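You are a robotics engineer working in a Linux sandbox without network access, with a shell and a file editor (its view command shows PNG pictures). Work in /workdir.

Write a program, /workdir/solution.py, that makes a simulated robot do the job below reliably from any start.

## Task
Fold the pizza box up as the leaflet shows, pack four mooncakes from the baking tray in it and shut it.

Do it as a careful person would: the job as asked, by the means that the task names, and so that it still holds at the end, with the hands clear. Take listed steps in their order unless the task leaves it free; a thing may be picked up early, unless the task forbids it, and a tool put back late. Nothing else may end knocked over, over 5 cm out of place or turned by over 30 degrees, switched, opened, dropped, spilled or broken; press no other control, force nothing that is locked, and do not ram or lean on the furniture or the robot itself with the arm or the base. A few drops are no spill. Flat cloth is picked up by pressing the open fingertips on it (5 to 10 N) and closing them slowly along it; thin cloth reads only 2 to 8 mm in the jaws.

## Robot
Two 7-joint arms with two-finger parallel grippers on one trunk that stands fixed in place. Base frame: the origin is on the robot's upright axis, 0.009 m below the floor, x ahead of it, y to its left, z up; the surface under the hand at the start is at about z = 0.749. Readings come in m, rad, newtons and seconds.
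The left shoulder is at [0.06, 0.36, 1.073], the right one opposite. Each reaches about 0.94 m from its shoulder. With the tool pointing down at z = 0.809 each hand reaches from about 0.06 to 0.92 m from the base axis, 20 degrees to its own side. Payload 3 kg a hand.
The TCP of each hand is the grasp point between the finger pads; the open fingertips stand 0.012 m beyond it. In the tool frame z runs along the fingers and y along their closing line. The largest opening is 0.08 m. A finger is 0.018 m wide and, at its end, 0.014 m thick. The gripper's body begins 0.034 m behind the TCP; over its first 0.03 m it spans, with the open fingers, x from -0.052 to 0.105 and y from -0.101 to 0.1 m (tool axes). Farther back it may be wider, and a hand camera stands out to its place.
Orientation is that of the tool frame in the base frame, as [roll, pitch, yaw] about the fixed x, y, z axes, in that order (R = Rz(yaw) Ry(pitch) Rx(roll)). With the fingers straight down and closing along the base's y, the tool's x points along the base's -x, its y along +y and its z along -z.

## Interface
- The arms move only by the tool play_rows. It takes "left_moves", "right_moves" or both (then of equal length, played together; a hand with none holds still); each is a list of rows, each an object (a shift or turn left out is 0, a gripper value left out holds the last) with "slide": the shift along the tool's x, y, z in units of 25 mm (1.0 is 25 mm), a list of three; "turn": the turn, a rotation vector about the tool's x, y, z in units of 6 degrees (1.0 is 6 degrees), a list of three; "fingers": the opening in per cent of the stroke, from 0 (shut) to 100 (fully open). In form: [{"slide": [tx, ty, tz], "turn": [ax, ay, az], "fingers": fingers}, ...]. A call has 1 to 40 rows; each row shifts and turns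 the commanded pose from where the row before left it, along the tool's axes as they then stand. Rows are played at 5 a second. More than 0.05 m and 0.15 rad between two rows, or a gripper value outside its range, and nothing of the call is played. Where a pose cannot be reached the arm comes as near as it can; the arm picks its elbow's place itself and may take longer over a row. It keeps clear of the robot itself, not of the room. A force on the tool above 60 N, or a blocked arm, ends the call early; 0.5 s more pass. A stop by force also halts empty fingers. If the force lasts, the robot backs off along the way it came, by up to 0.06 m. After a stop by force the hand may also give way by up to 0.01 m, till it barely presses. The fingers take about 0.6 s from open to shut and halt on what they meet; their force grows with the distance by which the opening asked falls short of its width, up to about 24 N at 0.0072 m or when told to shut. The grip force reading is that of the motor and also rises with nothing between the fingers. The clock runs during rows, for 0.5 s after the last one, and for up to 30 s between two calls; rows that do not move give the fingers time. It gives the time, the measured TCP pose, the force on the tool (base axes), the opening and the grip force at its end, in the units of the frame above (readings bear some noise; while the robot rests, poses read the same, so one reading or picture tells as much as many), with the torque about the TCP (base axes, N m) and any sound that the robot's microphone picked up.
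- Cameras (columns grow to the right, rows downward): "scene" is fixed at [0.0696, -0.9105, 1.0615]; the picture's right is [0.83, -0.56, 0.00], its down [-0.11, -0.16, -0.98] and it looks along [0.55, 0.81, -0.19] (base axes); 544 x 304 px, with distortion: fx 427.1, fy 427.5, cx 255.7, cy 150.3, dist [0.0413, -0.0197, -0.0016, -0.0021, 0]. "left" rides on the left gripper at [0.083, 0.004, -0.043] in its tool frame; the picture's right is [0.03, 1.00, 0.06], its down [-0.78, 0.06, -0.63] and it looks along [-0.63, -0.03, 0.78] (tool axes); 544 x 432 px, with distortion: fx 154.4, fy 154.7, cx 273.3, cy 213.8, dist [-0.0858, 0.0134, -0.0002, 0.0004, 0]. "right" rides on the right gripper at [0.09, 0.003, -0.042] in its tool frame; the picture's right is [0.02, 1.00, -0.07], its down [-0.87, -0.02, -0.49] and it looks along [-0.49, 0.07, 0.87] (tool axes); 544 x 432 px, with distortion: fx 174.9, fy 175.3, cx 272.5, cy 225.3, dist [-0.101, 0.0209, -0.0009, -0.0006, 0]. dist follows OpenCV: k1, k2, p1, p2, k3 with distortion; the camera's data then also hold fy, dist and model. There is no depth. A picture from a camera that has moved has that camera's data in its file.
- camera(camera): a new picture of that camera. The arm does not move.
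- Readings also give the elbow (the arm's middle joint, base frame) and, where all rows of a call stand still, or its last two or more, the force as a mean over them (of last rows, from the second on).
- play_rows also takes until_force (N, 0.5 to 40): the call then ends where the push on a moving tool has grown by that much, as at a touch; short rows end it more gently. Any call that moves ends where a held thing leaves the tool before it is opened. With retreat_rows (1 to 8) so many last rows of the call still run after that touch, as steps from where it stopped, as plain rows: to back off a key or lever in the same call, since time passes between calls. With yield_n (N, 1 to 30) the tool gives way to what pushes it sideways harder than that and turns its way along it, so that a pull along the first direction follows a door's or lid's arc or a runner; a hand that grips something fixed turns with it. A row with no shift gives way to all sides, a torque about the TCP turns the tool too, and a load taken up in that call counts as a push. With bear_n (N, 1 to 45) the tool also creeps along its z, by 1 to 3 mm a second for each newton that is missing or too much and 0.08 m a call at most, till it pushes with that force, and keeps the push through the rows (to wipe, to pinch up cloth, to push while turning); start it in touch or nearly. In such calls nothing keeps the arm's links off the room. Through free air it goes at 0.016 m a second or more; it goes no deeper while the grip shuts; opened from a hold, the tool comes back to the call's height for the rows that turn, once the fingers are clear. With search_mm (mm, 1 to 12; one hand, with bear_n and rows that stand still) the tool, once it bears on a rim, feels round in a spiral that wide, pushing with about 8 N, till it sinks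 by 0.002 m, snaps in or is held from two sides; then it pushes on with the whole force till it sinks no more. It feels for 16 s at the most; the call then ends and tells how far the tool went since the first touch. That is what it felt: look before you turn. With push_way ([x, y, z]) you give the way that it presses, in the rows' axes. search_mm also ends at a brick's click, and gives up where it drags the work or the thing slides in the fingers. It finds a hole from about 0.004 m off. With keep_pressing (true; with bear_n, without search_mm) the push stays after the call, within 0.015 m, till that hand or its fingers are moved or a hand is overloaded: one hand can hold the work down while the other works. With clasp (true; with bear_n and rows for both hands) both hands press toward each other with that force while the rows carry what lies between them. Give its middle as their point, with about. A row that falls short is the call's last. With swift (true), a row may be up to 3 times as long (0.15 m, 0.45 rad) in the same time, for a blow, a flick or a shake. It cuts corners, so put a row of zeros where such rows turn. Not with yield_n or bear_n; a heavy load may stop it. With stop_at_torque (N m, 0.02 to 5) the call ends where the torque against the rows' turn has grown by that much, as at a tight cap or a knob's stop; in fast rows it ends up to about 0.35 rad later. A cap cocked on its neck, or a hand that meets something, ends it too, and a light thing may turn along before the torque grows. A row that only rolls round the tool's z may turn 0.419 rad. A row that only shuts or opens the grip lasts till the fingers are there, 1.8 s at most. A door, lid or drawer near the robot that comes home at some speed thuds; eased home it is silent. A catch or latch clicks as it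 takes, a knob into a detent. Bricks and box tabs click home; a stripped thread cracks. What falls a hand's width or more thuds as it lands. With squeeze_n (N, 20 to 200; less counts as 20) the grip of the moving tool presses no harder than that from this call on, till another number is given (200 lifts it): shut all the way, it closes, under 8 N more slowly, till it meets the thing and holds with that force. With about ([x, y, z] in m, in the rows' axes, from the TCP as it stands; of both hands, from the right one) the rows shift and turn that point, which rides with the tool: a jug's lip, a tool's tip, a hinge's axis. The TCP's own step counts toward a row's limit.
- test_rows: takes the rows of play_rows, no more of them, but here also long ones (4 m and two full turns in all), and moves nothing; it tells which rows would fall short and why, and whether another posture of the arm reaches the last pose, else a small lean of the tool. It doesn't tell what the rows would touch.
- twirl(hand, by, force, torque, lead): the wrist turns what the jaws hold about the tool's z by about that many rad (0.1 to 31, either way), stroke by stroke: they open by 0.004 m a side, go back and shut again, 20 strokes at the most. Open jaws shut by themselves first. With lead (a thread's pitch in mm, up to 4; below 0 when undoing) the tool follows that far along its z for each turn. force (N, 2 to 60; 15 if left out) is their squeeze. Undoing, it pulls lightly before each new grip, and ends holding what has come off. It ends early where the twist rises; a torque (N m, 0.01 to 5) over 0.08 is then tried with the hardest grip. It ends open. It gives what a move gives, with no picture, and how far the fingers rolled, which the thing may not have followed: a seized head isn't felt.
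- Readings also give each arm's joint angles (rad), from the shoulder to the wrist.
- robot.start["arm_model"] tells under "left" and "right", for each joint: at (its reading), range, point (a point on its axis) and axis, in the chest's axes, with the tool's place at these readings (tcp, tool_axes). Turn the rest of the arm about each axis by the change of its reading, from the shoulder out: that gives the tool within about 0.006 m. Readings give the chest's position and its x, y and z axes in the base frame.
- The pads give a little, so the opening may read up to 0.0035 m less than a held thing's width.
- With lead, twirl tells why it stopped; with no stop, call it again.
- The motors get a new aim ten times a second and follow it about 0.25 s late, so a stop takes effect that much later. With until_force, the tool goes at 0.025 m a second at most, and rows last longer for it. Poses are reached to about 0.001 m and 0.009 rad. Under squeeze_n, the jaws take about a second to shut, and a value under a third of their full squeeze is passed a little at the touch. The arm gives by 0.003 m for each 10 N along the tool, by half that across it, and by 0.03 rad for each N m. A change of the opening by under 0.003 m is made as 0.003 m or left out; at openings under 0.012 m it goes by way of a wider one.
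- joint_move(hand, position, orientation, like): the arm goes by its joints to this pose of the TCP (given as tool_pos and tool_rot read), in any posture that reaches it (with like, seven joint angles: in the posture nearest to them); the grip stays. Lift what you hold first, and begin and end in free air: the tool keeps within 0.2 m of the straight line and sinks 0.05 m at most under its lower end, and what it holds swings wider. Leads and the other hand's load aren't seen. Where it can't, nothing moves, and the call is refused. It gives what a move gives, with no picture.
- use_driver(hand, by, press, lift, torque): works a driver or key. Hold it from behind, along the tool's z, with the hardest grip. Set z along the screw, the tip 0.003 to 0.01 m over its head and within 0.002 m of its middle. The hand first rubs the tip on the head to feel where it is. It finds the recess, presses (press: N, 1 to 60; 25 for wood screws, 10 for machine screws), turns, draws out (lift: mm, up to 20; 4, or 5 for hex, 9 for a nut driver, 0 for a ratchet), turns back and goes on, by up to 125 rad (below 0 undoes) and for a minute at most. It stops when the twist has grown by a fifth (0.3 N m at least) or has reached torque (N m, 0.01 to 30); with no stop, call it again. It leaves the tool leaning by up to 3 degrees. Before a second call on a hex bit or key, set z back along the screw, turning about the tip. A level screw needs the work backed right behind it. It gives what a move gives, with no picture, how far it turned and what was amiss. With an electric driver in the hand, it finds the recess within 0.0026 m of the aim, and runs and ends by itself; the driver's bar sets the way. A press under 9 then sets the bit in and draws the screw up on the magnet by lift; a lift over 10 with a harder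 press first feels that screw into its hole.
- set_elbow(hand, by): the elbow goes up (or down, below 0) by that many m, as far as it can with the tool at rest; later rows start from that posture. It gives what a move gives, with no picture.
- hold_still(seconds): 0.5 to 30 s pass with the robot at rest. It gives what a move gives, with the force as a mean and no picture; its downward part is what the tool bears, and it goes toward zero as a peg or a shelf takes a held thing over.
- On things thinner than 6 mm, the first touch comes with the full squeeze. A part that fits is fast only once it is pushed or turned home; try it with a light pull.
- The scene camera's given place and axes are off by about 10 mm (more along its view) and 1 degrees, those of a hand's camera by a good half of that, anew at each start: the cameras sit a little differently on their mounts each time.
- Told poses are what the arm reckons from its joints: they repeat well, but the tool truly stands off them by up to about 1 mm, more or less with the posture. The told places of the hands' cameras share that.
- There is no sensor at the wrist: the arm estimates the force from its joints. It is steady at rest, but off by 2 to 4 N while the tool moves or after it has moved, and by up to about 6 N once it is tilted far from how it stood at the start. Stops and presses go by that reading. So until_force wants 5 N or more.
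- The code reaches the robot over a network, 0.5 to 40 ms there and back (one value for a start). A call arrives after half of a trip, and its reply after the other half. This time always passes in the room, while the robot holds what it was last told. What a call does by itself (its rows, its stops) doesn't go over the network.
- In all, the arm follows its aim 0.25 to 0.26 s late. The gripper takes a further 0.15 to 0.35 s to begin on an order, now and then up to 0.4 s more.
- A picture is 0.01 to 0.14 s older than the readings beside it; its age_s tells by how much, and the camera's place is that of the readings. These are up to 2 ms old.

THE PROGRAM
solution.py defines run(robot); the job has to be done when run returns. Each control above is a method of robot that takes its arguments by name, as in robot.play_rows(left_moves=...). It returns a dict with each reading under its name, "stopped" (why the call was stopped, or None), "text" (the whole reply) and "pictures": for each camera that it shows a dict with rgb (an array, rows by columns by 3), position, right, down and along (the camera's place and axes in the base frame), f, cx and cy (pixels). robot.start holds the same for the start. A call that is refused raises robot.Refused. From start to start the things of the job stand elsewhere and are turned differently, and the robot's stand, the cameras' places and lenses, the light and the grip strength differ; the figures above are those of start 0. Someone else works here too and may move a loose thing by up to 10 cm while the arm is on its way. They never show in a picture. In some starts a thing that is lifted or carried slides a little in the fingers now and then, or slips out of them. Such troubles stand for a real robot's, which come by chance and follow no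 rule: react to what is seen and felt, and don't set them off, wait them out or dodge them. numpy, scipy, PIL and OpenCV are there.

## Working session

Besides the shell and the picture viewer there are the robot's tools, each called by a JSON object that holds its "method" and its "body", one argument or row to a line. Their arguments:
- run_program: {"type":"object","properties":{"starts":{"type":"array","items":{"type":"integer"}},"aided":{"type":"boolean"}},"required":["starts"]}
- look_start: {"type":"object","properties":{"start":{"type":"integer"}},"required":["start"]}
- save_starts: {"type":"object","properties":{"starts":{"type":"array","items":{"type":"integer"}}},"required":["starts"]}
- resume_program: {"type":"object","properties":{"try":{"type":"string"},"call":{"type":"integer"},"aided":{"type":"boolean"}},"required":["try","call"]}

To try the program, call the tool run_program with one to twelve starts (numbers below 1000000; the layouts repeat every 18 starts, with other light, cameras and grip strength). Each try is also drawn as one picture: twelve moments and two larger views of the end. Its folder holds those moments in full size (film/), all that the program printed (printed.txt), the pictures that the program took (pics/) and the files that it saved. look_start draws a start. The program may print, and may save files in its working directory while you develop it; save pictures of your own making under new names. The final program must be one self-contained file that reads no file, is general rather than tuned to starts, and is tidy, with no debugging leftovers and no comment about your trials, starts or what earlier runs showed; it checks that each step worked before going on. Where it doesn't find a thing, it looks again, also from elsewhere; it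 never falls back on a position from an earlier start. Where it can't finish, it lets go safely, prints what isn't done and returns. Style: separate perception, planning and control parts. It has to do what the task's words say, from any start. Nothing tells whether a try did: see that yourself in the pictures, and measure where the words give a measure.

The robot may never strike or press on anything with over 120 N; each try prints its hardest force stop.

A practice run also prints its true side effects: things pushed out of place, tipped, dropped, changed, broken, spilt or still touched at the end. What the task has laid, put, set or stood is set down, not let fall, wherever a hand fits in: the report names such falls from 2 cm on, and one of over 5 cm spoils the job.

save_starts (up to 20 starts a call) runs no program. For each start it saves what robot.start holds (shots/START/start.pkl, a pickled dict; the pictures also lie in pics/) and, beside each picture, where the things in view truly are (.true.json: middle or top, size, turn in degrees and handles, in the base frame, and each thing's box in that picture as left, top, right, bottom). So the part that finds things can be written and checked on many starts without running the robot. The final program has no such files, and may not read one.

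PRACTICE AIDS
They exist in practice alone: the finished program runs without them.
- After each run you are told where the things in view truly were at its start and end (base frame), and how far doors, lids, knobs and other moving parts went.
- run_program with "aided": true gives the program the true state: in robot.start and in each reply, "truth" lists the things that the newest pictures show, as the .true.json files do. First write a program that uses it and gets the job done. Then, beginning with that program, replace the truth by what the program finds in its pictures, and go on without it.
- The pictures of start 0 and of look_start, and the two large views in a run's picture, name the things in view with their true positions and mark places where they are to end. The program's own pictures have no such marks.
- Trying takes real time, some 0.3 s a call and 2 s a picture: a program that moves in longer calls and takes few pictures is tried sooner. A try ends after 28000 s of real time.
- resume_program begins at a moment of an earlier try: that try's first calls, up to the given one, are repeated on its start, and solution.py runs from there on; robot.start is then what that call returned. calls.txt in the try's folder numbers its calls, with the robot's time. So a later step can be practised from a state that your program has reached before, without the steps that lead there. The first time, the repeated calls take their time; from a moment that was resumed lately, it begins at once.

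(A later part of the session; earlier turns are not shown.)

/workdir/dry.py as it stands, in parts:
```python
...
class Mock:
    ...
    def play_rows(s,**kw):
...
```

```bash
cd /workdir && cat src/perception.py && cat mk.py ed.py lg kin.py
```

```text
# ---------------------------------------------------------------------------
# Perception
# ---------------------------------------------------------------------------

PICTURE = (680, 520)


def nudge(pose, change):
    """`pose` shifted and turned in its own axes by six small numbers."""
    step = shift(*change[:3])
    step[:3, :3] = Rotation.from_rotvec(np.radians(change[3:])).as_matrix()
    return pose @ step


def sample(image, pixels):
    pixels = np.asarray(pixels, np.float32)
    return cv2.remap(image, pixels[..., 0], pixels[..., 1], cv2.INTER_LINEAR, borderMode=cv2.BORDER_REPLICATE)


def white_of(colours):
    """Colour of the commonest bright and nearly grey surface."""
    tint = np.log(colours[:, 0] / colours[:, 2])
    counts, bins = np.histogram(tint, np.arange(-0.4, 0.42, 0.02), weights=colours.min(axis=1) ** 3)
    peak = bins[ndimage.gaussian_filter1d(counts, 1.0).argmax()] + 0.01
    return np.median(colours[np.abs(tint - peak) < 0.04], axis=0)


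def camera_pose(picture):
    pose = shift(*np.multiply(picture["position"], 1000.0))
    pose[:3, :3] = np.transpose([picture["right"], picture["down"], picture["along"]])
    return pose


class View:
    """A picture of a hand's camera, freed of distortion and colour cast.

    `mount` corrects the camera's told pose; `hiding` lists the robot's convex parts.
    """

    def __init__(self, picture, mount, hiding):
        self.mount = mount
        self.told = camera_pose(picture)
        self.focal = picture["f"]
        self.centre = np.array(PICTURE) / 2.0
        lens = np.array([[self.focal, 0, picture["cx"] - 0.5],
                         [0, picture.get("fy", self.focal), picture["cy"] - 0.5], [0, 0, 1]])
        ideal = np.array([[self.focal, 0, self.centre[0]], [0, self.focal, self.centre[1]], [0, 0, 1]])
        column, row = cv2.initUndistortRectifyMap(lens, np.array(picture.get("dist", np.zeros(5)), float), None,
                                                  ideal, PICTURE, cv2.CV_32FC1)
        height, width, _ = picture["rgb"].shape
        rgb = cv2.remap(picture["rgb"].astype(np.float32), column, row, cv2.INTER_CUBIC).clip(1.0)
        inside = ndimage.binary_erosion((column > 1) & (column < width - 2) & (row > 1) & (row < height - 2))
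        self.clear = (inside & (self.cover(hiding) == 0)).astype(np.float32)
        self.rgb = rgb / white_of(cv2.blur(rgb, (5, 5))[self.clear > 0][::7])
        smooth = cv2.GaussianBlur(self.rgb, (0, 0), 1.0) + 0.03
        self.grey = self.rgb.mean(axis=2)
        self.warmth = np.log(smooth[..., 0] / smooth[..., 2])

    @property
    def pose(self):
        return nudge(self.told, self.mount)

    def project(self, points):
        local = apply(inverse(self.pose), points)
        depth = np.maximum(local[..., 2:], 0.02 * np.linalg.norm(local, axis=-1, keepdims=True))
        return local[..., :2] / depth * self.focal + self.centre

    def cover(self, shapes, zoom=1):
        """Mask of the pixels that convex shapes cover."""
        mask = np.zeros((PICTURE[1] * zoom, PICTURE[0] * zoom), np.uint8)
        pose = self.pose
        for shape in shapes:
            if ((shape - pose[:3, 3]) @ pose[:3, 2]).max() > 0:
                corners = np.round(self.project(shape) * zoom * 8).astype(np.int32)
                cv2.fillConvexPoly(mask, cv2.convexHull(corners), 1, shift=3)
        return mask

    def read(self, image, points):
        """Values of `image` at a grid of base-frame points; NaN where they are not in view."""
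        pixels = self.project(points)
        return np.where(sample(self.clear, pixels) > 0.99, sample(image, pixels), np.nan)


CELL = 4.0
PLAN = np.dstack(np.meshgrid(np.arange(150.0, 1100.0, CELL), np.arange(-1000.0, 700.0, CELL), 0.0, indexing="ij"))


def from_above(views, z, measure):
    """Mean over the views of a measure of their pixels, on the level plan at height z."""
    layers = np.array([view.read(measure(view), PLAN + (0.0, 0.0, z)) for view in views])
    return (np.nansum(layers, axis=0) / (np.isfinite(layers).sum(axis=0) + 0.1)).astype(np.float32)


def warmer_than(level):
    return lambda view: np.clip((view.warmth - level) / 0.1, -1.0, 1.0)


def darker_than_around(view):
    return np.clip((0.8 - view.grey / ndimage.maximum_filter(cv2.blur(view.grey, (3, 3)), 15).clip(0.1, 1.1)) / 0.15, -1.0, 1.0)


def stencil(shapes, width=0.0):
    """Mask of polygons about the middle of a square of plan cells, grown by `width`."""
    half = int(max(np.abs(shape).max() for shape in shapes) * 1.42 / CELL) + 12
    mask = np.zeros((2 * half + 1, 2 * half + 1), np.uint8)
    for shape in shapes:
        cv2.fillPoly(mask, [np.round((np.array(shape)[:, ::-1] / CELL + half) * 16).astype(np.int32)], 1, shift=4)
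    return (ndimage.distance_transform_edt(mask == 0) * CELL <= width).astype(np.float32)


def contrast(inside, whole):
    """Pattern that scores 1 where `inside` is 1 and the rest of `whole` is -1."""
    return (inside / inside.sum() - (whole - inside) / (whole - inside).sum()) / 2


def best_match(pairs, yaws, z):
    """Frame in which the patterns of (plan, pattern) pairs match best, and their mean score."""
    best = (None, -np.inf)
    for yaw in yaws:
        score = 0.0
        for plan, pattern in pairs:
            spin = cv2.getRotationMatrix2D((len(pattern) // 2,) * 2, float(yaw), 1.0)
            score += cv2.filter2D(plan, -1, cv2.warpAffine(pattern, spin, pattern.shape),
                                  borderType=cv2.BORDER_CONSTANT) / len(pairs)
        if score.max() > best[1]:
            x, y, _ = PLAN[np.unravel_index(score.argmax(), score.shape)]
            best = flat_pose(x, y, z, yaw), score.max()
    return best


def search_blank(views, table):
    shapes = [outline for *_, outline in PANELS.values()]
    brown = from_above(views, table + CARD, warmer_than(Box.warmth))
    return best_match([(brown, contrast(stencil(shapes), stencil(shapes, 32.0)))], range(-180, 180, 3), table)


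def search_leaflet(views, table):
    """Frame at the middle of the leaflet's foot, with x to its back, by the rows of its drawings."""
    pairs = []
    for up, warmth, drawings in LEAFLET_ROWS:
        back = up * sin(LEAFLET_LEAN)
        whole = stencil([[(back, -LEAFLET_HALF), (back, LEAFLET_HALF)]], CELL)
        across = (np.arange(len(whole)) - len(whole) // 2) * CELL
        drawn = np.any([np.abs(across - middle) < half for middle, half in drawings], axis=0)
        pairs.append((from_above(views, table + up * cos(LEAFLET_LEAN), warmer_than(warmth)),
                      contrast(whole * drawn, whole)))
    return best_match(pairs, range(-60, 61, 2), table)


def search_table_edge(views, table, inward, within):
    """Frame on an edge of the table, by the step in brightness; its x points about to the bearing `inward`."""
    layers = [view.read(np.log(cv2.blur(view.grey, (2, 2)) + 0.05), PLAN + (0.0, 0.0, table)) for view in views]
    slopes = np.tanh(np.tensordot((cos(inward), sin(inward)), np.gradient(layers, axis=(1, 2)), 1) / 0.06)
    rise = np.nansum(slopes, axis=0) / (np.isfinite(slopes).sum(axis=0) + 0.7) * within
    line = stencil([[(0.0, -400.0), (0.0, 400.0)]])
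    return best_match([(rise.astype(np.float32), line / line.sum())], inward + np.arange(-25.0, 25.1, 0.5), table)


def search_cakes(views, table, count=4, warmth=0.75):
    """Rough middles of the likeliest cakes, with their scores."""
    golden = from_above(views, table + CAKE_TOP - 5.0, warmer_than(warmth))
    disc = [[(0.0, 0.0)]]
    score = cv2.filter2D(golden, -1, contrast(stencil(disc, 22.0), stencil(disc, 34.0)))
    found = []
    for _ in range(count):
        middle = PLAN[np.unravel_index(score.argmax(), score.shape)]
        found.append((middle[:2], score.max()))
        score[np.linalg.norm(PLAN - middle, axis=2) < 40.0] = -1.0
    return found


def search_tray(views, table, cakes):
    """Frame of the baking tray, by its dark rim round the cakes."""
    dark = from_above(views, table + 7.0, darker_than_around)
    dark[np.linalg.norm(PLAN[..., :2] - np.median(cakes, axis=0), axis=2) > 190.0] = 0.0
    core = [strip(14.0 - TRAY_HALF[0], TRAY_HALF[1] - 14.0, TRAY_HALF[0] - 14.0, TRAY_HALF[1] - 14.0)]
    rim, surround = (stencil(core, width) - stencil(core, 4.0) for width in (16.0, 40.0))
    return best_match([(dark, contrast(rim, surround))], range(0, 180, 3), table)


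def silhouette(view, box):
    """Marks of the box that lie on its outline in a view: panels, points, pixels and outward normals."""
    parts, marks, ways = box.marks
    covered = view.cover(box.slabs(), zoom=2).astype(np.float32)
    under, over, ahead = (view.project(box.carry(parts, marks + offset))
                          for offset in (0.0, box.through, ways))
    across = (ahead - under)[:, ::-1] * (1.0, -1.0)
    across /= np.linalg.norm(across, axis=1, keepdims=True) + 1e-9
    found = []
    for normals in (across, -across):
        upper = (((over - under) * normals).sum(axis=1) > 0)[:, None]
        pixels = np.where(upper, over, under)
        probes = pixels[:, None] + np.array([-3.0, -1.5, 1.2, 2.5, 4.0])[:, None] * normals[:, None]
        keep = (np.all((sample(covered, 2 * probes) > 0.5) == (True, True, False, False, False), axis=1)
                & np.all(sample(view.clear, probes) > 0.99, axis=1))
        found.append((parts[keep], (marks + upper * box.through)[keep], pixels[keep], normals[keep]))
    return [np.concatenate(column) for column in zip(*found)]


def trace_edge(view, pixels, normals, reach, warmth):
    """How far along each normal the brown ends; NaN where it does not within `reach` pixels."""
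    steps = np.arange(-reach - 4.0, reach + 4.1, 0.5)
    probes = pixels[:, None] + steps[:, None] * normals[:, None]
    brown = np.clip((sample(view.warmth, probes) - warmth) / 0.3 + 0.5, 0.0, 1.0)
    drop = ndimage.correlate1d(brown, np.r_[np.ones(7), 0.0, -np.ones(7)] / 7.0, mode="nearest")
    drop *= (ndimage.minimum_filter1d(sample(view.clear, probes), 13) > 0.99) & (np.abs(steps) <= reach)
    rough = (drop * (1.0 - 0.3 * np.abs(steps) / reach)).argmax(axis=1)
    slope = np.abs(ndimage.gaussian_filter1d(sample(view.grey, probes), 1.4, order=1, mode="nearest"))
    peak = (slope * (np.abs(steps - steps[rough, None]) <= 2.0)).argmax(axis=1)
    weight = slope ** 3 * (np.abs(steps - steps[peak, None]) <= 1.5) + 1e-12
    return np.where(drop[np.arange(len(rough)), rough] > 0.45, weight @ steps / weight.sum(axis=1), np.nan)


def fit_outline(views, box, spread, mounts=(), reaches=(14.0, 8.0, 4.0, 3.0)):
    """Fits the box's outline to the views.

    `spread` tells what may change (see Box.changed) and by about how much; the camera corrections
    in `mounts` are adjusted too.  Gives the box, the uncertainty left and the share of outline found.
    """
    scale = np.r_[list(spread.values()), np.tile((5.0, 5.0, 5.0, 0.7, 0.7, 0.7), len(mounts))]
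    values = np.concatenate([np.zeros(len(spread)), *mounts]) / scale

    def settle(values):
        for mount, correction in zip(mounts, (values * scale)[len(spread):].reshape(-1, 6)):
            mount[:] = correction
        return box.changed(dict(zip(spread, values * scale)))

    def misses(values):
        trial = settle(values)
        return np.concatenate([[0.0]] + [((view.project(trial.carry(panels, points)) - seen) * normals).sum(axis=1)
                                         for view, panels, points, seen, normals in matches])

    for reach in reaches:
        matches, expected = [], 1
        for view in views:
            panels, points, pixels, normals = silhouette(view, settle(values))
            if len(panels):
                offsets = trace_edge(view, pixels, normals, reach, box.warmth)
                ok = np.isfinite(offsets)
                matches.append((view, panels[ok], points[ok], pixels[ok] + offsets[ok, None] * normals[ok], normals[ok]))
                expected += len(panels)
        for tolerance in (reach / 2.0, reach / 3.0, reach / 4.0):
            miss = misses(values)
            slopes = np.transpose([(misses(values + step) - miss) / 0.01 for step in 0.01 * np.eye(len(values))])
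            weighted = slopes.T * 0.25 / (1.0 + (miss / tolerance) ** 2)
            information = weighted @ slopes + np.eye(len(values))
            values = values - np.linalg.solve(information, weighted @ miss + values)
    doubt = dict(zip(spread, np.sqrt(np.diag(np.linalg.inv(information))) * scale))
    return settle(values), doubt, np.sum(np.abs(misses(values)) < 1.5) / expected


def search_box(views, box, spread):
    """The box, changed within about `spread`, whose shape covers the brown of the views best."""
    browns = [warmer_than(box.warmth)(view) * view.clear for view in views]
    middle, width = np.zeros(len(spread)), np.array(list(spread.values()))
    chance = np.random.default_rng(0)
    for _ in range(9):
        trials = middle + width * chance.normal(size=(160, len(spread)))
        shapes = [box.changed(dict(zip(spread, trial))).slabs() for trial in trials]
        scores = [sum(np.sum(brown * view.cover(slabs)) for view, brown in zip(views, browns)) for slabs in shapes]
        best = trials[np.argsort(scores)[-20:]]
        middle, width = best.mean(axis=0), 0.8 * best.std(axis=0) + 0.2 * width
    return box.changed(dict(zip(spread, middle)))
#!/usr/bin/env python3
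"""mk.py [final | upto [rundir stage]] -> solution.py"""
import sys,glob,base64,pickle,os
src='\n\n'.join(open(f'src/{p}.py').read() for p in ['geometry','model','perception','planning','steps','control','job'])
if sys.argv[1:2]!=['final']:
    st=''
    if len(sys.argv)>2:
        b=open(f'runs/{sys.argv[2]}/mark_{sys.argv[3]}.pkl','rb').read(); st=base64.b64encode(b).decode(); print('resume',sys.argv[2],pickle.loads(b)['n'])
    src+='\n\n'+open('src/dev.py').read()+f'\nSTATE={st!r}\nUPTO={sys.argv[1] if len(sys.argv)>1 else 99}\n'+(open('tmp/extra.py').read() if os.path.exists('tmp/extra.py') else '')
open('solution.py','w').write(src); compile(src,'s','exec')
def rep(f,a,b,n=1):
    p=f'/workdir/src/{f}.py'; s=open(p).read(); assert s.count(a)>=1 and (n==0 or s.count(a)==n),(f,a[:60],s.count(a)); open(p,'w').write(s.replace(a,b))
def cut(f,a,z,b):
    "replace from a up to (not including) z; z None = end"
    p=f'/workdir/src/{f}.py'; s=open(p).read(); assert s.count(a)==1,(f,a[:60],s.count(a)); i=s.index(a); j=len(s) if z is None else s.index(z,i+1); open(p,'w').write(s[:i]+b+s[j:])
def add(f,b):
    open(f'/workdir/src/{f}.py','a').write(b)
#!/bin/bash
# lg run from to
sed -n "/== $2 /,/== ${3:-999} /p" /workdir/runs/$(ls /workdir/runs | grep "^$1" | head -1)/log.txt | sed 's/ t0 / /; s/ y-\?0 / /; s/[A-Z]*~-\?[0-9]* \?//g; s/[LR]BE8[5-9] \?//g' | cut -c1-${4:-190}
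import pickle
exec(open('/workdir/src/geometry.py').read())
import os
if os.path.exists('/workdir/src/model.py'): exec(open('/workdir/src/model.py').read())
exec(open('/workdir/src/planning.py').read())
np.set_printoptions(precision=2,suppress=True,linewidth=200)
_s=pickle.load(open('/workdir/shots/0/start.pkl','rb'))
K={h:Kinematics(_s,h) for h in HANDS}
for _k in K.values(): _k.limits[3,1]=2.95
def gap(ql,qr):
    a,ra=K[LEFT].balls(ql); b,rb=K[RIGHT].balls(qr)
    d=np.linalg.norm(a[:,None]-b,axis=2)-ra[:,None]-rb
    return round(d.min()),tuple(int(i) for i in np.unravel_index(d.argmin(),d.shape))
def follow(k,q,pose): return k.solve(pose,None,q)[0]
exec(open('/workdir/src/steps.py').read())
exec(open('/workdir/src/perception.py').read())
def rpose(r,h):
    p=shift(*np.multiply(r[h+'_tool_pos'],1000.)); p[:3,:3]=Rotation.from_euler('xyz',r[h+'_tool_rot']).as_matrix(); return p
import glob
def hiding(st,h):
    hide=[s for k in HANDS for s in gripper_shapes(rpose(st,k),1000*st[k+'_gripper_width'])]
    o=LEFT if h==RIGHT else RIGHT
    return hide+[m+1.15*r*BALL for m,r in zip(*K[o].balls(np.array(st[o+'_joint angles'])))]
def views(d,mounts=None):
    out=[]; mounts=mounts or {h:np.zeros(6) for h in HANDS}
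    for f in sorted(glob.glob(f'/workdir/runs/{d}/P[0-9]*.pkl')):
        p=pickle.load(open(f,'rb')); (h,pic),=p['pictures'].items()
        if h=='scene': continue
        v=View(pic,mounts[h],hiding(p['state'],h)); v.hand=h; v.n=p['n']; v.raw=pic; v.truth=p.get('truth',[]); v.state=p['state']; v.T={t['name'].replace('pizza box ',''):t for t in v.truth}; out.append(v)
    return out
def tile(ims,cols,out='/workdir/tmp/a.png',scale=1):
    ims=list(ims)
    while len(ims)%cols: ims.append(ims[0]*0)
    a=np.vstack([np.hstack(ims[i:i+cols]) for i in range(0,len(ims),cols)])
    if scale!=1: a=cv2.resize(a,None,fx=scale,fy=scale,interpolation=cv2.INTER_AREA if scale<1 else cv2.INTER_CUBIC)
    cv2.imwrite(out,a[...,::-1] if a.ndim==3 else a)
def vis(v): return np.ascontiguousarray(np.clip(v.rgb*190*(0.5+0.5*v.clear[...,None]),0,255).astype('uint8'))
def surveyed(d,z):
    M={h:np.zeros(6) for h in HANDS}; V=views(d,M)
    box,_,sh=fit_outline(V,Box(search_blank(V,z)[0]),dict(x=20,y=20,yaw=5),list(M.values()))
    T={}
    for v in V: T.update(v.T)
    return V,box,T
import warnings; warnings.simplefilter("ignore")
def layout(s):
    L=pickle.load(open(f'/workdir/tmp/layout{s}.pkl','rb')); return L,Scene([L['edge']],L['leaflet'],L['tray'])
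class Loud(Rehearsal):
    def _settle(s,w):
        s.worst={k:min(np.min(v),getattr(s,'worst',{}).get(k,np.inf)) for k,v in s.room.items()}; Rehearsal._settle(s,w)
    def cost(s,*a): s.worst={}; return Rehearsal.cost(s,*a)
    def _stand(s,hand,pose,swivel=None):
        Rehearsal._stand(s,hand,pose,swivel)
        if not hasattr(s,'log'): s.log=[]
        q=s.joints[hand][0]; k=K[hand]; m=np.degrees(np.minimum(q-k.limits[:,0],k.limits[:,1]-q)); c,r=s.balls[hand]; cl=s.scene.clearance(c[0])-r
        s.log.append((round(m.min()),hand[0]+str(m.argmin()+1)+'+-'[int(q[m.argmin()]<k.limits[m.argmin()].mean())],tuple(pose[:3,3].round().astype(int).tolist()),'sw%d'%k.swivel(k.forward(q)[1]),round(cl.min()),int(cl.argmin())))
def pviews(d,ns=None):
    out=[]
    for f in sorted(glob.glob(f'/workdir/runs/{d}/P[0-9]*.pkl')):
        if ns is not None and int(f[-7:-4]) not in ns: continue
        p=pickle.load(open(f,'rb')); (h,pic),=p['pictures'].items()
        if h=='scene': continue
        v=View(pic,p['mounts'][h],hiding(p['state'],h)); v.hand=h; v.n=p['n']; v.raw=pic; v.truth=p.get('truth',[]); v.state=p['state']; v.T={t['name'].replace('pizza box ',''):t for t in v.truth}; v.box=p['box'] and Box(*p['box']); out.append(v)
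    return out
def draw(v,model,im=None):
    im=vis(v) if im is None else im
    for x,y in silhouette(v,model)[2]: cv2.circle(im,(int(round(x)),int(round(y))),0,(0,255,0),1)
    return im
def mark(d,i):
    st=pickle.load(open(f'/workdir/runs/{d}/mark_{i}.pkl','rb')); W=Work(Box(*st['box']),st['work']['last'],st['work']['opening']); return st,Scene(*st['scene']),W
```

```bash
cd /workdir && ls; ls runs 2>/dev/null | tail -20; ./lg 068_start33 13 13 200 | tail -50
```

```text
dev0.py
devlib.py
dry.py
ed.py
kin.py
lg
mk.py
old
pics
q
runs
shots
solution.py
src
start0
tmp
064_start5
065_start14
066_start14
067_start14
068_start25
068_start26
068_start28
068_start29
068_start30
068_start31
068_start32
068_start33
068_start34
068_start35
069_start33
070_start33
071_start33
072_start33
073_start33
074_start33
297 l -268,-160,49 e 0.1,0.8,-0.2 F -0,-0,0 w54 #-0,-1,1 LW94 FL53
298 CAKES 0.77 D43.4 h19.6 [0.045, 0.045, 0.022] 4 scores 0.82 0.69 0.26 0.25 err 1.5 0.6
299 l -268,-160,13 e 0.3,0.1,-0.4 F -0,1,0 w54 #-0,-1,1 LW94 FL53
300 l -268,-160,13 e 0.0,0.0,0.0 F 0,1,1 w40.3/5.3 #-0,-1,1 LW94 FL53 stopped in row 3 (left hand): the held thing left the tool; the commanded pose is now the measured one
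301 l -268,-160,49 e 0.2,-0.3,-0.3 F -0,0,-1 w40.6/0.2 #-0,-1,1 LW94 FL53
302 l -140,29,47 e -0.4,-0.5,-0.3 F -3,-1,1 w40.6/0.0 #-0,-1,1 FL53
304 l -30,30,70 e -0.2,0.2,0.4 F -2,0,-0 w40.6/0.1 #-0,-1,1 BW40 
305 l -30,30,12 e -0.2,-0.4,-0.2 F -1,1,1 w40.6/0.0 #-0,-1,1 BW40 
306 l -30,30,12 e -0.3,-0.3,-0.1 F -1,1,1 w50.6/0.0 #-0,-1,1 BW40 
307 l -30,30,88 e -0.3,0.2,0.1 F -0,-0,-1 w50.6/0.0 #-0,-1,1 BW40 
308 l 10,-1,150 e 0.3,-0.7,0.2 F -1,-0,0 w80 #-0,-1,1 BW40 
309 LOOK 0.97 #-0,-1,1 BW=36(40)±0
310 CAKES 0.70 D43.4 h19.6 [0.045, 0.045, 0.022] 4 scores 0.73 0.73 0.43 0.38 err 1.4 0.6 100.8
311 l -232,-126,154 e -0.3,0.4,0.6 F -0,0,1 w80 #-0,-1,1 LW94 FL53
313 CAKES 0.66 D43.4 h19.6 [0.045, 0.045, 0.022] 4 scores 0.80 0.68 0.50 0.46 err 1.5 0.7 1.5 1.1
314 l -256,-233,49 e 0.6,-0.7,-0.1 F -1,0,1 w55 #-0,-1,1 LW94 RW95 FL53
316 CAKES 0.65 D43.4 h19.6 [0.045, 0.045, 0.022] 4 scores 0.68 0.45 0.25 0.21 err 0.8 5.1
317 l -256,-233,13 e 0.2,-0.0,-0.1 F -0,1,0 w55 #-0,-1,1 LW94 RW95 FL53
318 l -256,-233,14 e 0.3,0.0,0.1 F -1,1,0 w41.6/5.6 #-0,-1,1 LW94 RW95 FL53
319 l -257,-233,50 e -0.7,0.0,0.4 F 1,2,-2 w41.6/5.8 #-0,-1,1 LW94 RW95 FL53
320 l -140,30,47 e 0.2,-0.1,-0.2 F -1,-1,-0 w41.6/5.4 #-0,-1,1 FL53
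322 l -30,30,70 e 0.2,-0.0,-0.0 F -2,-0,-0 w41.6/5.7 #-0,-1,1 BW40 
323 l -30,30,12 e -0.5,-0.1,0.2 F -1,-2,3 w41.6/5.7 #-0,-1,1 BW40 
324 l -30,30,12 e -0.5,-0.2,0.1 F -1,-1,1 w50.6/0.1 #-0,-1,1 BW40 
325 l -31,30,88 e -0.7,0.3,0.1 F 0,0,-1 w50.6/0.1 #-0,-1,1 BW40 
326 l 10,0,150 e -0.5,0.3,0.2 F -1,0,-1 w80 #-0,-1,1 BW40 
327 LOOK 0.97 #-1,-1,1 BW=36(40)±0
328 CAKES 0.72 D43.4 h19.6 [0.045, 0.045, 0.022] 4 scores 0.74 0.73 0.73 0.47 err 0.9 1.3 0.7 100.5
== 14 shut the lid 328 [ 542.7 -196.7 -101.1]
329 l -114,-1,112 e 0.3,-0.5,0.8 F 2,0,-1 w70 #-1,-1,1 FL53
331 r 390,50,260 e 0.2,0.2,0.1 F 2,1,0 w80 #-1,-1,1 FL53
332 LOOK 0.98 #2,-2,1 BW=36(?)±1 LID=4(?)±1
333 l -103,-0,38 e 0.7,-0.2,0.1 F -0,1,-2 w70 #2,-2,1 FL53
334 l -92,0,37 e -0.2,0.5,-0.2 F -0,-0,-3 w70 #2,-2,1 FL53
335 r 262,54,81 e -0.3,-0.2,-0.1 F 0,1,3 w80 #2,-2,1 LW94 FL53
336 r 76,-9,84 e -0.7,-0.2,0.6 F 1,1,4 w80 #-0,-2,1 LBE90 RBE90 BW90 LID27 RW95 
337 r 53,-8,59 e 0.2,0.9,0.5 F 2,1,2 w80 #-0,-2,1 LBE90 RBE90 BW90 LID69 FL53
338 l -105,-0,91 e -0.0,-0.1,0.5 F -0,2,-2 w70 #-0,-2,1 LBE90 RBE90 BW90 LID69 RW95 FL53
339 l -74,-1,72 e -1.1,-0.7,0.3 F -4,1,-1 w70 #-0,-2,1 LBE90 RBE90 BW89 LID70 FL106
340 l -79,1,63 e -2.0,0.6,0.4 F -4,0,-0 w70 #1,-3,1 LBE90 RBE90 BW89 LID80 FL98
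340 r 51,-9,53 e 1.1,-0.0,0.4 F 7,1,1 w80 #1,-3,1 LBE90 RBE90 BW89 LID80 FL98
341 l -106,0,67 e -0.9,0.3,-0.4 F 2,-1,-1 w70 #-3,-3,1 BW86 LID82 FL91
342 r 48,-8,46 e -0.3,0.7,1.3 F 1,2,2 w80 #-3,-3,1 LBE90 RBE90 BW88 LID93 FL87
343 wait #-3,-3,1 LBE90 RBE90 BW88 LID93 FL86
344 r 63,-8,80 e -0.7,0.7,0.8 F 2,3,-1 w80 #-3,-3,1 RBE90 BW87 LID94 FL86
== 15 check 344 [ 543.9 -194.6 -101.2]
345 r 213,-8,139 e -0.8,1.1,-0.2 F 2,1,-1 w80 #-3,-3,1 LID94 LW94 RW94 FL86
346 l -126,-0,117 e -0.5,-0.2,-0.4 F 1,1,-3 w70 #-3,-3,1 BW87 LID94 LW94 FL86
347 l -60,-60,150 e -0.1,-0.2,0.5 F -1,0,-1 w80 #-3,-3,1 BW87 LID94 RW94 FL86
349 LOOK 1.00 #0,-0,1 BW=87(87)±1 LID=94(94)±6
```

```bash
cd /workdir && ls -t tmp | head -10; ls runs/074_start33 runs/073_start33; for r in 069 070 071 072 073 074; do echo "--- $r"; head -c 1500 runs/${r}_start33/printed.txt; done
```

```text
a.png
q.py
e.py
p1.txt
p2.txt
o1
o2
plan.py
q2.py
layout16.pkl
runs/073_start33:
calls.txt
film
film.png
printed.txt
solution.py

runs/074_start33:
calls.txt
film
film.png
out.txt
printed.txt
solution.py
--- 069
0.0544 0.0
--- 070
44.75 44.8 0.5  | 54.4 54.7 0.0  | 
44.25 44.2 0.1  | 54.4 54.1 0.1  | 
43.75 44.2 0.0  | 54.4 54.1 0.1  | 
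43.25 42.9 0.1  | 54.4 54.1 0.0  | 
42.75 42.9 0.0  | 54.4 54.1 0.0  | 
42.25 41.9 0.2  | 54.4 54.1 0.0  | 
48 48.0 0.1  | 44 44.2 0.1  | 54.4 54.1 0.1  | 
47.5 48.0 0.0  | 43.5 44.2 0.0  | 54.4 54.1 0.1  | 
47 47.0 0.0  | 43 42.9 0.2  | 54.4 54.1 0.0  | 
46.5 47.0 0.0  | 42.5 42.9 0.1  | 54.4 54.1 0.1  | 
--- 071
[([0.0, -0.2, 10.2], [0.045, 0.045, 0.022], 0, 51.0), ([-0.6, -37.2, 19.2], [0.173, 0.18, 0.012], 0, 100.0)]
48 47.4 0.0 [0.6, 0.0, 0.5]  [([0.0, -0.3, 10.1], [0.045, 0.045, 0.022], 0, 51.0)]
44.75 44.8 0.2 [0.6, 0.1, 0.6]  [([0.4, 0.6, 10.2], [0.045, 0.045, 0.022], 0, 51.0)]
--- 072
44.75 44.8 0.5 [0.7, 0.0, 0.6]  [([0.3, 0.7, 10.0], 6)]
54 53.8 0.0 [0.5, -0.1, 0.7]  [([0.3, 0.7, 10.0], 6)]
44.25 43.2 2.1 [0.6, -0.1, 0.8]  [([0.3, 0.8, 10.1], 6)]
54 54.1 0.1 [0.5, -0.2, 0.6]  [([0.3, 0.8, 10.1], 6)]
43.25 43.5 1.5 [0.8, -0.1, 0.9]  [([0.4, 0.7, 10.2], 6)]
54 53.8 0.1 [0.6, -0.1, 0.5]  [([0.4, 0.7, 10.2], 6)]
[{'name': 'mooncake', 'centre': [0.364, 0.099, 0.754], 'size': [0.045, 0.045, 0.022], 'yaw': 12.0, 'tilt': 0, 'foot_top_z': [0.743, 0.765]}]
--- 073

from 47
43.2/2.0/1.3s  42.2/4.1/1.2s stopped in row 3 (left hand): the held thing left  42.2/4.2/1.2s stopped in row 3 (left hand): the held thing left  42.2/4.0/1.3s stopped in row 2 (left hand): the held thing left  42.2/3.7/1.2s stopped in row 3 (left hand): the held thing left  42.2/4.0/1.3s stopped in row 2 (left hand): the held thing left  42.2/3.5/1.3s stopped in row 3 (left hand): the held thing left  42.2/3.9/1.1s stopped in row 2 (left hand): the held thing left  42.2/3.7/1.2s stopped in row 3 (left hand): the held thing left  36.5/10.5/1.4s stopped in row 3 (left hand): the held thing left  42.2/0.1/1.5s  GONE
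--- 074
['stopped', 'text', 'every row is in reach', 'pictures']
```

```bash
cd /workdir && cat > tmp/exp.py <<'E'
import sys
open('/workdir/solution.py','w').write('''
import numpy as np
def run(robot):
    t=[robot.start['time']]; k=[1]
    def order(rows,**kw):
        r=robot.play_rows(left_moves=rows,**kw); d=r['time']-t[0]; t[0]=r['time']
        return 1000*r['left_gripper_width'],r['left_finger_force'],d,bool(r['stopped'])
    def A(w):
        k[0]*=-1; return order([{'slide':[0,0,0.004*k[0]],'fingers':w/0.8}])
    def B(w): return order([{'fingers':w/0.8},{},{}])
    def C(w): return order([{'fingers':w/0.8}])
    def D(w): return order([{'slide':[0,0,0.01],'fingers':w/0.8}]+[{'slide':[0,0,0.01*s]} for s in (-1,1,-1,1,-1,1,-1)])
    def S(w): return order([{'fingers':w/0.8}],squeeze_n=20)
    out=[]; low=0
    for i in range(%s):
        c=%s; o=%s; out.append(c+o)
        low=low+1 if c[1]<0.6 else 0
        if low>=3: break
    a=np.array(out); np.savetxt('out.txt',a,fmt='%%.2f')
    print(len(a),'cycles', 'BROKEN' if low>=3 else 'ok','w',a[:,0].min().round(1),a[:,0].max().round(1),'F',np.percentile(a[:,1],[0,50,100]).round(1),'stops',a[:,3].sum(),'dur',np.unique(a[:,2].round(1),return_counts=True))
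    print(a[-5:].round(1))
'''%tuple(sys.argv[1:4]))
E
python3 tmp/exp.py 200 'A(42.0)' 'A(54)'
```

```text
(no output)
```

{"method": "resume_program", "body": {
  "try": "068_start33",
  "call": 299
}}

```text
start 33: the program ran to its end; ended at 989 s after 400 calls; force stops 0; side effects: none; picture: runs/075_start33/film.png
truly, at the start (base frame, m): pizza box middle [0.459, -0.28, 0.74], turned 167.0 degrees; mooncake middle [0.383, 0.006, 0.754], turned 45.0 degrees; pizza box inside top [0.458, -0.281, 0.742], turned 167.0 degrees; mooncake middle [0.483, 0.022, 0.754], turned -43.0 degrees; mooncake middle [0.364, 0.099, 0.754], turned 12.0 degrees; mooncake middle [0.438, 0.097, 0.754], turned 51.0 degrees; baking tray middle [0.426, 0.062, 0.745], turned 100.0 degrees; pizza box left side middle [0.562, -0.304, 0.74], turned to 0.0 degrees (shut 90.0, open 0.0); pizza box back wall middle [0.433, -0.387, 0.74], turned to -0.0 degrees (shut 90.0, open 0.0); pizza box front wall middle [0.484, -0.172, 0.74], turned to -0.0 degrees (shut 90.0, open 0.0); pizza box right side middle [0.356, -0.255, 0.74], turned to 0.0 degrees (shut 90.0, open 0.0); pizza box left back ear middle [0.536, -0.411, 0.74], turned to 0.0 degrees (shut 90.0, open 0.0); pizza box wall top middle [0.49, -0.145, 0.74], turned to -0.0 degrees (shut 90.0, open 0.0); pizza box left front ear middle [0.587, -0.194, 0.74], turned to -0.0 degrees (shut 90.0, open 0.0); pizza box right back ear middle [0.331, -0.363, 0.74], turned to 0.0 degrees (shut 90.0, open 0.0); pizza box right front ear middle [0.382, -0.146, 0.74], turned to -0.0 degrees (shut 90.0, open 0.0)
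truly, at the end (base frame, m): pizza box middle [0.542, -0.196, 0.74], turned 169.0 degrees; mooncake middle [0.364, 0.099, 0.754], turned 12.0 degrees; mooncake middle [0.439, 0.097, 0.754], turned 49.0 degrees; baking tray middle [0.426, 0.062, 0.745], turned 100.0 degrees; pizza box lid flap middle [0.495, -0.439, 0.895], turned to 52.6 degrees (shut 90.0, open 0.0); pizza box front wall middle [0.558, -0.111, 0.764], turned to 89.4 degrees (shut 90.0, open 0.0); pizza box wall top middle [0.558, -0.114, 0.788], turned to 89.6 degrees (shut 90.0, open 0.0); pizza box inner wall middle [0.557, -0.118, 0.765], turned to 89.6 degrees (shut 90.0, open 0.0); pizza box left lid wing middle [0.583, -0.383, 0.84], turned to 94.0 degrees (shut 90.0, open 0.0); pizza box right side middle [0.462, -0.181, 0.764], turned to 91.1 degrees (shut 90.0, open 0.0); pizza box lid middle [0.507, -0.379, 0.824], turned to -0.1 degrees (shut 90.0, open 0.0); pizza box right lid wing middle [0.434, -0.355, 0.84], turned to 94.6 degrees (shut 90.0, open 0.0); pizza box left side middle [0.622, -0.211, 0.764], turned to 89.2 degrees (shut 90.0, open 0.0); pizza box right back ear middle [0.473, -0.268, 0.764], turned to 88.2 degrees (shut 90.0, open 0.0); pizza box back wall middle [0.522, -0.299, 0.756], turned to 40.0 degrees (shut 90.0, open 0.0); pizza box left back ear middle [0.58, -0.289, 0.765], turned to 88.7 degrees (shut 90.0, open 0.0)
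truly, parts that move: pizza box left side turns from 90 (shut) to 0 (open) degrees: 0 at the start, 0 to 89.2 on the way, 89.2 at the end; pizza box back wall turns from 90 (shut) to 0 (open) degrees: -0 at the start, -0 to 40 on the way, 40 at the end; pizza box front wall turns from 90 (shut) to 0 (open) degrees: -0 at the start, -0 to 89.4 on the way, 89.4 at the end; pizza box right side turns from 90 (shut) to 0 (open) degrees: 0 at the start, 0 to 91.1 on the way, 91.1 at the end; pizza box left back ear turns from 90 (shut) to 0 (open) degrees: 0 at the start, 0 to 88.7 on the way, 88.7 at the end; pizza box wall top turns from 90 (shut) to 0 (open) degrees: -0 at the start, -0 to 89.6 on the way, 89.6 at the end; pizza box left front ear turns from 90 (shut) to 0 (open) degrees: -0 at the start, -0 to -0 on the way, -0 at the end; pizza box right back ear turns from 90 (shut) to 0 (open) degrees: 0 at the start, 0 to 88.2 on the way, 88.2 at the end
200 cycles ok w 42.6 42.6 F [2.4 3.1 4.1] stops 0.0 dur (array([0.9, 1. , 1.1, 1.2, 1.3, 1.4, 1.5, 1.6]), array([13, 31, 84, 67,  2,  1,  1,  1]))
[[42.6  3.2  1.1  0.  53.8  0.1  1.1  0. ]
 [42.6  3.2  1.   0.  53.8  0.1  0.9  0. ]
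 [42.6  3.5  1.1  0.  53.8  0.1  0.9  0. ]
 [42.6  4.1  1.   0.  53.8  0.1  0.9  0. ]
 [42.6  3.1  1.1  0.  53.8  0.1  1.1  0. ]]
```

```bash
cd /workdir && python3 tmp/exp.py 200 'A([41.6,41.2,40.8,40.4][i//50])' 'A(54)' && sed -i 's/    print(a\[-5:\].round(1))/    print(a[-5:].round(1)); [print(np.unique(a[j:j+50,0].round(1),return_counts=True),np.percentile(a[j:j+50,1],[0,50,100]).round(1)) for j in range(0,len(a),50)]/' solution.py
```

```text
(no output)
```

{"method": "resume_program", "body": {
  "try": "068_start33",
  "call": 299
}}

```text
start 33: the program ran to its end; ended at 571 s after 10 calls; force stops 0; side effects: mooncake broken; picture: runs/076_start33/film.png
truly, at the start (base frame, m): pizza box middle [0.459, -0.28, 0.74], turned 167.0 degrees; mooncake middle [0.383, 0.006, 0.754], turned 45.0 degrees; pizza box inside top [0.458, -0.281, 0.742], turned 167.0 degrees; mooncake middle [0.483, 0.022, 0.754], turned -43.0 degrees; mooncake middle [0.364, 0.099, 0.754], turned 12.0 degrees; mooncake middle [0.438, 0.097, 0.754], turned 51.0 degrees; baking tray middle [0.426, 0.062, 0.745], turned 100.0 degrees; pizza box left side middle [0.562, -0.304, 0.74], turned to 0.0 degrees (shut 90.0, open 0.0); pizza box back wall middle [0.433, -0.387, 0.74], turned to -0.0 degrees (shut 90.0, open 0.0); pizza box front wall middle [0.484, -0.172, 0.74], turned to -0.0 degrees (shut 90.0, open 0.0); pizza box right side middle [0.356, -0.255, 0.74], turned to 0.0 degrees (shut 90.0, open 0.0); pizza box left back ear middle [0.536, -0.411, 0.74], turned to 0.0 degrees (shut 90.0, open 0.0); pizza box wall top middle [0.49, -0.145, 0.74], turned to -0.0 degrees (shut 90.0, open 0.0); pizza box left front ear middle [0.587, -0.194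, 0.74], turned to -0.0 degrees (shut 90.0, open 0.0); pizza box right back ear middle [0.331, -0.363, 0.74], turned to 0.0 degrees (shut 90.0, open 0.0); pizza box right front ear middle [0.382, -0.146, 0.74], turned to -0.0 degrees (shut 90.0, open 0.0)
truly, at the end (base frame, m): pizza box middle [0.542, -0.196, 0.74], turned 169.0 degrees; mooncake middle [0.364, 0.099, 0.754], turned 12.0 degrees; mooncake middle [0.438, 0.098, 0.754], turned 51.0 degrees; baking tray middle [0.426, 0.062, 0.745], turned 100.0 degrees; pizza box lid flap middle [0.495, -0.439, 0.895], turned to 52.6 degrees (shut 90.0, open 0.0); pizza box front wall middle [0.558, -0.111, 0.764], turned to 89.4 degrees (shut 90.0, open 0.0); pizza box wall top middle [0.558, -0.114, 0.788], turned to 89.6 degrees (shut 90.0, open 0.0); pizza box inner wall middle [0.557, -0.118, 0.765], turned to 89.6 degrees (shut 90.0, open 0.0); pizza box left lid wing middle [0.583, -0.383, 0.84], turned to 94.0 degrees (shut 90.0, open 0.0); pizza box right side middle [0.462, -0.181, 0.764], turned to 91.1 degrees (shut 90.0, open 0.0); pizza box lid middle [0.507, -0.379, 0.824], turned to -0.1 degrees (shut 90.0, open 0.0); pizza box right lid wing middle [0.434, -0.355, 0.84], turned to 94.6 degrees (shut 90.0, open 0.0); pizza box left side middle [0.622, -0.211, 0.764], turned to 89.2 degrees (shut 90.0, open 0.0); pizza box right back ear middle [0.473, -0.268, 0.764], turned to 88.2 degrees (shut 90.0, open 0.0); pizza box back wall middle [0.522, -0.299, 0.756], turned to 40.0 degrees (shut 90.0, open 0.0); pizza box left back ear middle [0.58, -0.289, 0.765], turned to 88.7 degrees (shut 90.0, open 0.0)
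truly, parts that move: pizza box left side turns from 90 (shut) to 0 (open) degrees: 0 at the start, 0 to 89.2 on the way, 89.2 at the end; pizza box back wall turns from 90 (shut) to 0 (open) degrees: -0 at the start, -0 to 40 on the way, 40 at the end; pizza box front wall turns from 90 (shut) to 0 (open) degrees: -0 at the start, -0 to 89.4 on the way, 89.4 at the end; pizza box right side turns from 90 (shut) to 0 (open) degrees: 0 at the start, 0 to 91.1 on the way, 91.1 at the end; pizza box left back ear turns from 90 (shut) to 0 (open) degrees: 0 at the start, 0 to 88.7 on the way, 88.7 at the end; pizza box wall top turns from 90 (shut) to 0 (open) degrees: -0 at the start, -0 to 89.6 on the way, 89.6 at the end; pizza box left front ear turns from 90 (shut) to 0 (open) degrees: -0 at the start, -0 to -0 on the way, -0 at the end; pizza box right back ear turns from 90 (shut) to 0 (open) degrees: 0 at the start, 0 to 88.2 on the way, 88.2 at the end
5 cycles BROKEN w 35.8 41.6 F [ 0.   0.1 10.9] stops 2.0 dur (array([1.1, 1.6]), array([4, 1]))
[[41.6  4.7  1.6  1.  53.8  0.   1.4  0. ]
 [35.8 10.9  1.1  1.  54.1  0.1  0.9  0. ]
 [41.   0.   1.1  0.  54.1  0.1  1.2  0. ]
 [41.   0.1  1.1  0.  54.1  0.1  1.1  0. ]
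 [41.   0.   1.1  0.  54.1  0.1  1.2  0. ]]
(array([35.8, 41. , 41.6]), array([1, 3, 1])) [ 0.   0.1 10.9]
```

```bash
cd /workdir && python3 tmp/exp.py 84 'A(46-0.2*(i//4))' 'A(54)' && sed -i 's/        if low>=3: break//; s/    print(a\[-5:\].round(1))/    [print(round(46-0.05*j,1),a[j:j+4,0].round(1),a[j:j+4,1].round(1),a[j:j+4,3].sum()) for j in range(0,len(a),4)]/' solution.py
```

```text
(no output)
```

{"method": "resume_program", "body": {
  "try": "068_start33",
  "call": 299
}}

```text
start 33: the program ran to its end; ended at 744 s after 168 calls; force stops 0; side effects: mooncake broken; picture: runs/077_start33/film.png
truly, at the start (base frame, m): pizza box middle [0.459, -0.28, 0.74], turned 167.0 degrees; mooncake middle [0.383, 0.006, 0.754], turned 45.0 degrees; pizza box inside top [0.458, -0.281, 0.742], turned 167.0 degrees; mooncake middle [0.483, 0.022, 0.754], turned -43.0 degrees; mooncake middle [0.364, 0.099, 0.754], turned 12.0 degrees; mooncake middle [0.438, 0.097, 0.754], turned 51.0 degrees; baking tray middle [0.426, 0.062, 0.745], turned 100.0 degrees; pizza box left side middle [0.562, -0.304, 0.74], turned to 0.0 degrees (shut 90.0, open 0.0); pizza box back wall middle [0.433, -0.387, 0.74], turned to -0.0 degrees (shut 90.0, open 0.0); pizza box front wall middle [0.484, -0.172, 0.74], turned to -0.0 degrees (shut 90.0, open 0.0); pizza box right side middle [0.356, -0.255, 0.74], turned to 0.0 degrees (shut 90.0, open 0.0); pizza box left back ear middle [0.536, -0.411, 0.74], turned to 0.0 degrees (shut 90.0, open 0.0); pizza box wall top middle [0.49, -0.145, 0.74], turned to -0.0 degrees (shut 90.0, open 0.0); pizza box left front ear middle [0.587, -0.194, 0.74], turned to -0.0 degrees (shut 90.0, open 0.0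); pizza box right back ear middle [0.331, -0.363, 0.74], turned to 0.0 degrees (shut 90.0, open 0.0); pizza box right front ear middle [0.382, -0.146, 0.74], turned to -0.0 degrees (shut 90.0, open 0.0)
truly, at the end (base frame, m): pizza box middle [0.542, -0.196, 0.74], turned 169.0 degrees; mooncake middle [0.364, 0.099, 0.754], turned 12.0 degrees; mooncake middle [0.438, 0.098, 0.754], turned 50.0 degrees; baking tray middle [0.426, 0.062, 0.745], turned 100.0 degrees; pizza box lid flap middle [0.495, -0.439, 0.895], turned to 52.6 degrees (shut 90.0, open 0.0); pizza box front wall middle [0.558, -0.111, 0.764], turned to 89.4 degrees (shut 90.0, open 0.0); pizza box wall top middle [0.558, -0.114, 0.788], turned to 89.6 degrees (shut 90.0, open 0.0); pizza box inner wall middle [0.557, -0.118, 0.765], turned to 89.6 degrees (shut 90.0, open 0.0); pizza box left lid wing middle [0.583, -0.383, 0.84], turned to 94.0 degrees (shut 90.0, open 0.0); pizza box right side middle [0.462, -0.181, 0.764], turned to 91.1 degrees (shut 90.0, open 0.0); pizza box lid middle [0.507, -0.379, 0.824], turned to -0.1 degrees (shut 90.0, open 0.0); pizza box right lid wing middle [0.434, -0.355, 0.84], turned to 94.6 degrees (shut 90.0, open 0.0); pizza box left side middle [0.622, -0.211, 0.764], turned to 89.2 degrees (shut 90.0, open 0.0); pizza box right back ear middle [0.473, -0.268, 0.764], turned to 88.2 degrees (shut 90.0, open 0.0); pizza box back wall middle [0.522, -0.299, 0.756], turned to 40.0 degrees (shut 90.0, open 0.0); pizza box left back ear middle [0.58, -0.289, 0.765], turned to 88.7 degrees (shut 90.0, open 0.0)
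truly, parts that move: pizza box left side turns from 90 (shut) to 0 (open) degrees: 0 at the start, 0 to 89.2 on the way, 89.2 at the end; pizza box back wall turns from 90 (shut) to 0 (open) degrees: -0 at the start, -0 to 40 on the way, 40 at the end; pizza box front wall turns from 90 (shut) to 0 (open) degrees: -0 at the start, -0 to 89.4 on the way, 89.4 at the end; pizza box right side turns from 90 (shut) to 0 (open) degrees: 0 at the start, 0 to 91.1 on the way, 91.1 at the end; pizza box left back ear turns from 90 (shut) to 0 (open) degrees: 0 at the start, 0 to 88.7 on the way, 88.7 at the end; pizza box wall top turns from 90 (shut) to 0 (open) degrees: -0 at the start, -0 to 89.6 on the way, 89.6 at the end; pizza box left front ear turns from 90 (shut) to 0 (open) degrees: -0 at the start, -0 to -0 on the way, -0 at the end; pizza box right back ear turns from 90 (shut) to 0 (open) degrees: 0 at the start, 0 to 88.2 on the way, 88.2 at the end
84 cycles BROKEN w 40.6 45.4 F [ 0.   0.1 20. ] stops 1.0 dur (array([0.9, 1. , 1.1, 1.2, 1.3, 1.4, 1.5, 5.5]), array([17,  6, 29, 23,  3,  4,  1,  1]))
46.0 [45.4 45.4 45.4 45.4] [0.  0.1 0.  0.1] 0.0
45.8 [45.4 45.4 45.4 45.4] [0.  0.  0.1 0. ] 0.0
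45.6 [45.4 45.4 45.4 45.4] [0.1 0.  0.1 0. ] 0.0
45.4 [45.4 45.4 45.4 45.4] [0.1 0.  0.1 0. ] 0.0
45.2 [45.4 45.4 45.4 45.4] [0.  0.1 0.1 0. ] 0.0
45.0 [44.8 44.8 45.1 45.4] [0.5 0.3 0.3 0.7] 0.0
44.8 [43.2 43.2 43.2 43.5] [2.3 2.6 2.7 3.6] 0.0
44.6 [44.5 44.8 43.2 44.5] [0.8 0.4 3.  0.7] 0.0
44.4 [43.2 44.5 43.2 44.5] [3.1 0.5 3.1 0.9] 0.0
44.2 [42.9 44.2 42.9 44.2] [2.3 1.  2.4 1.1] 0.0
44.0 [42.9 42.9 42.9 44.2] [2.1 2.8 2.5 1.3] 1.0
43.8 [40.6 44.2 44.2 44.2] [20.  0.  0.  0.] 0.0
43.6 [44.2 44.2 44.2 44.2] [0.  0.  0.1 0.1] 0.0
43.4 [42.9 42.9 42.9 42.9] [0.  0.1 0.  0.1] 0.0
43.2 [42.9 42.9 42.9 42.9] [0.1 0.1 0.  0.1] 0.0
43.0 [42.9 42.9 42.9 42.9] [0.  0.  0.1 0. ] 0.0
42.8 [42.9 42.9 42.9 42.9] [0. 0. 0. 0.] 0.0
42.6 [42.9 42.9 42.9 42.9] [0.1 0.1 0.  0.1] 0.0
42.4 [41.9 41.9 41.9 41.9] [0.1 0.1 0.  0. ] 0.0
42.2 [41.9 41.9 41.9 41.9] [0.1 0.1 0.1 0.1] 0.0
42.0 [41.9 41.9 41.9 41.9] [0.  0.  0.  0.1] 0.0
```

```bash
cd /workdir && python3 -c "
import numpy as np
a=np.loadtxt('runs/077_start33/out.txt')
for i in list(range(17,50))+[60,80]: print(round(46-0.2*(i//4),1),*a[i])
a=np.loadtxt('runs/075_start33/out.txt'); print(a[:4]); print(np.unique(a[:,4],return_counts=True))
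"; sed -n '85,92p' runs/077_start33/calls.txt | cut -c1-250; head -c 600 runs/074_start33/out.txt
```

```text
45.2 45.4 0.1 1.1 0.0 53.4 0.0 0.9 0.0
45.2 45.4 0.1 1.2 0.0 53.4 0.0 1.1 0.0
45.2 45.4 0.0 1.1 0.0 53.4 0.0 1.1 0.0
45.0 44.8 0.5 1.2 0.0 53.8 0.0 0.9 0.0
45.0 44.8 0.3 0.9 0.0 53.8 0.1 1.1 0.0
45.0 45.1 0.3 1.2 0.0 54.1 0.1 0.9 0.0
45.0 45.4 0.7 5.5 0.0 54.4 0.0 1.1 0.0
44.8 43.2 2.3 1.4 0.0 54.1 0.0 1.3 0.0
44.8 43.2 2.6 1.3 0.0 54.1 0.1 0.9 0.0
44.8 43.2 2.7 1.4 0.0 54.1 0.0 1.1 0.0
44.8 43.5 3.6 0.9 0.0 54.1 0.0 1.1 0.0
44.6 44.5 0.8 1.2 0.0 54.4 0.1 1.1 0.0
44.6 44.8 0.4 1.1 0.0 53.8 0.1 1.1 0.0
44.6 43.2 3.0 1.0 0.0 54.1 0.0 0.9 0.0
44.6 44.5 0.7 0.9 0.0 54.4 0.0 1.1 0.0
44.4 43.2 3.1 1.0 0.0 54.1 0.0 1.3 0.0
44.4 44.5 0.5 1.1 0.0 54.4 0.0 0.9 0.0
44.4 43.2 3.1 1.0 0.0 54.1 0.0 0.9 0.0
44.4 44.5 0.9 1.1 0.0 54.4 0.2 0.9 0.0
44.2 42.9 2.3 1.4 0.0 54.1 0.0 0.9 0.0
44.2 44.2 1.0 0.9 0.0 54.4 0.1 0.9 0.0
44.2 42.9 2.4 1.4 0.0 54.1 0.0 0.9 0.0
44.2 44.2 1.1 1.1 0.0 54.1 0.0 1.1 0.0
44.0 42.9 2.1 1.2 0.0 53.8 0.0 1.1 0.0
44.0 42.9 2.8 1.2 1.0 53.8 0.1 0.9 0.0
44.0 42.9 2.5 1.3 0.0 53.8 0.1 1.1 0.0
44.0 44.2 1.3 1.2 0.0 54.1 0.0 0.9 0.0
43.8 40.6 20.0 0.9 0.0 54.1 0.0 0.9 0.0
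43.8 44.2 0.0 1.2 0.0 54.1 0.0 1.1 0.0
43.8 44.2 0.0 0.9 0.0 54.1 0.1 1.1 0.0
43.8 44.2 0.0 1.1 0.0 54.1 0.0 1.0 0.0
43.6 44.2 0.0 1.1 0.0 54.1 0.0 0.9 0.0
43.6 44.2 0.0 1.1 0.0 54.1 0.1 1.0 0.0
43.0 42.9 0.0 1.3 0.0 54.1 0.1 1.1 0.0
42.0 41.9 0.0 1.1 0.0 54.1 0.0 0.9 0.0
[[42.6  3.1  1.2  0.  53.8  0.   0.9  0. ]
 [42.6  2.8  1.5  0.  53.8  0.1  0.9  0. ]
 [42.6  3.1  1.2  0.  53.8  0.1  1.1  0. ]
 [42.6  3.3  1.1  0.  53.8  0.1  0.9  0. ]]
(array([53.4, 53.8]), array([ 21, 179]))
85 156.2 s play_rows
86 159.1 s play_rows
87 160.2 s joint_move
88 160.2 s camera
89 162.0 s play_rows
90 164.5 s play_rows
91 166.0 s play_rows
92 167.5 s play_rows
54 0.00:54.4/0 1.10:54.4/0
43 0.00:42.6/0 1.10:42.6/0
54 0.00:53.4/0 1.10:53.4/0
43 0.00:42.6/0 1.10:42.6/0
54 0.00:53.4/0 1.10:53.4/0
43 0.00:42.6/0 1.10:42.6/0
54 0.00:53.4/0 1.10:53.4/0
43 0.00:42.6/0 1.10:42.6/0
54 0.00:53.4/0 1.10:53.4/0
43 0.00:42.6/0 1.10:42.6/0
54 0.00:53.4/0 1.10:53.4/0
43 0.00:42.6/0 1.10:42.6/0
54 0.00:53.4/0 1.10:53.4/0
43 0.00:42.6/0 1.10:42.6/0
54 0.00:53.4/0 1.10:53.4/0
43 0.00:42.6/0 1.10:42.6/0
54 0.00:53.4/0 1.10:53.4/0
43 0.00:42.6/0 1.10:42.6/0
54 0.00:53.4/0 1.10:53.4/0
43 0.00:42.6/0 1.10:42.6/0
54 0.00:53.4/0 1.10:53.4/0
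43 0.00:42.6/0 1.10:42.6/0
54 0.0
```

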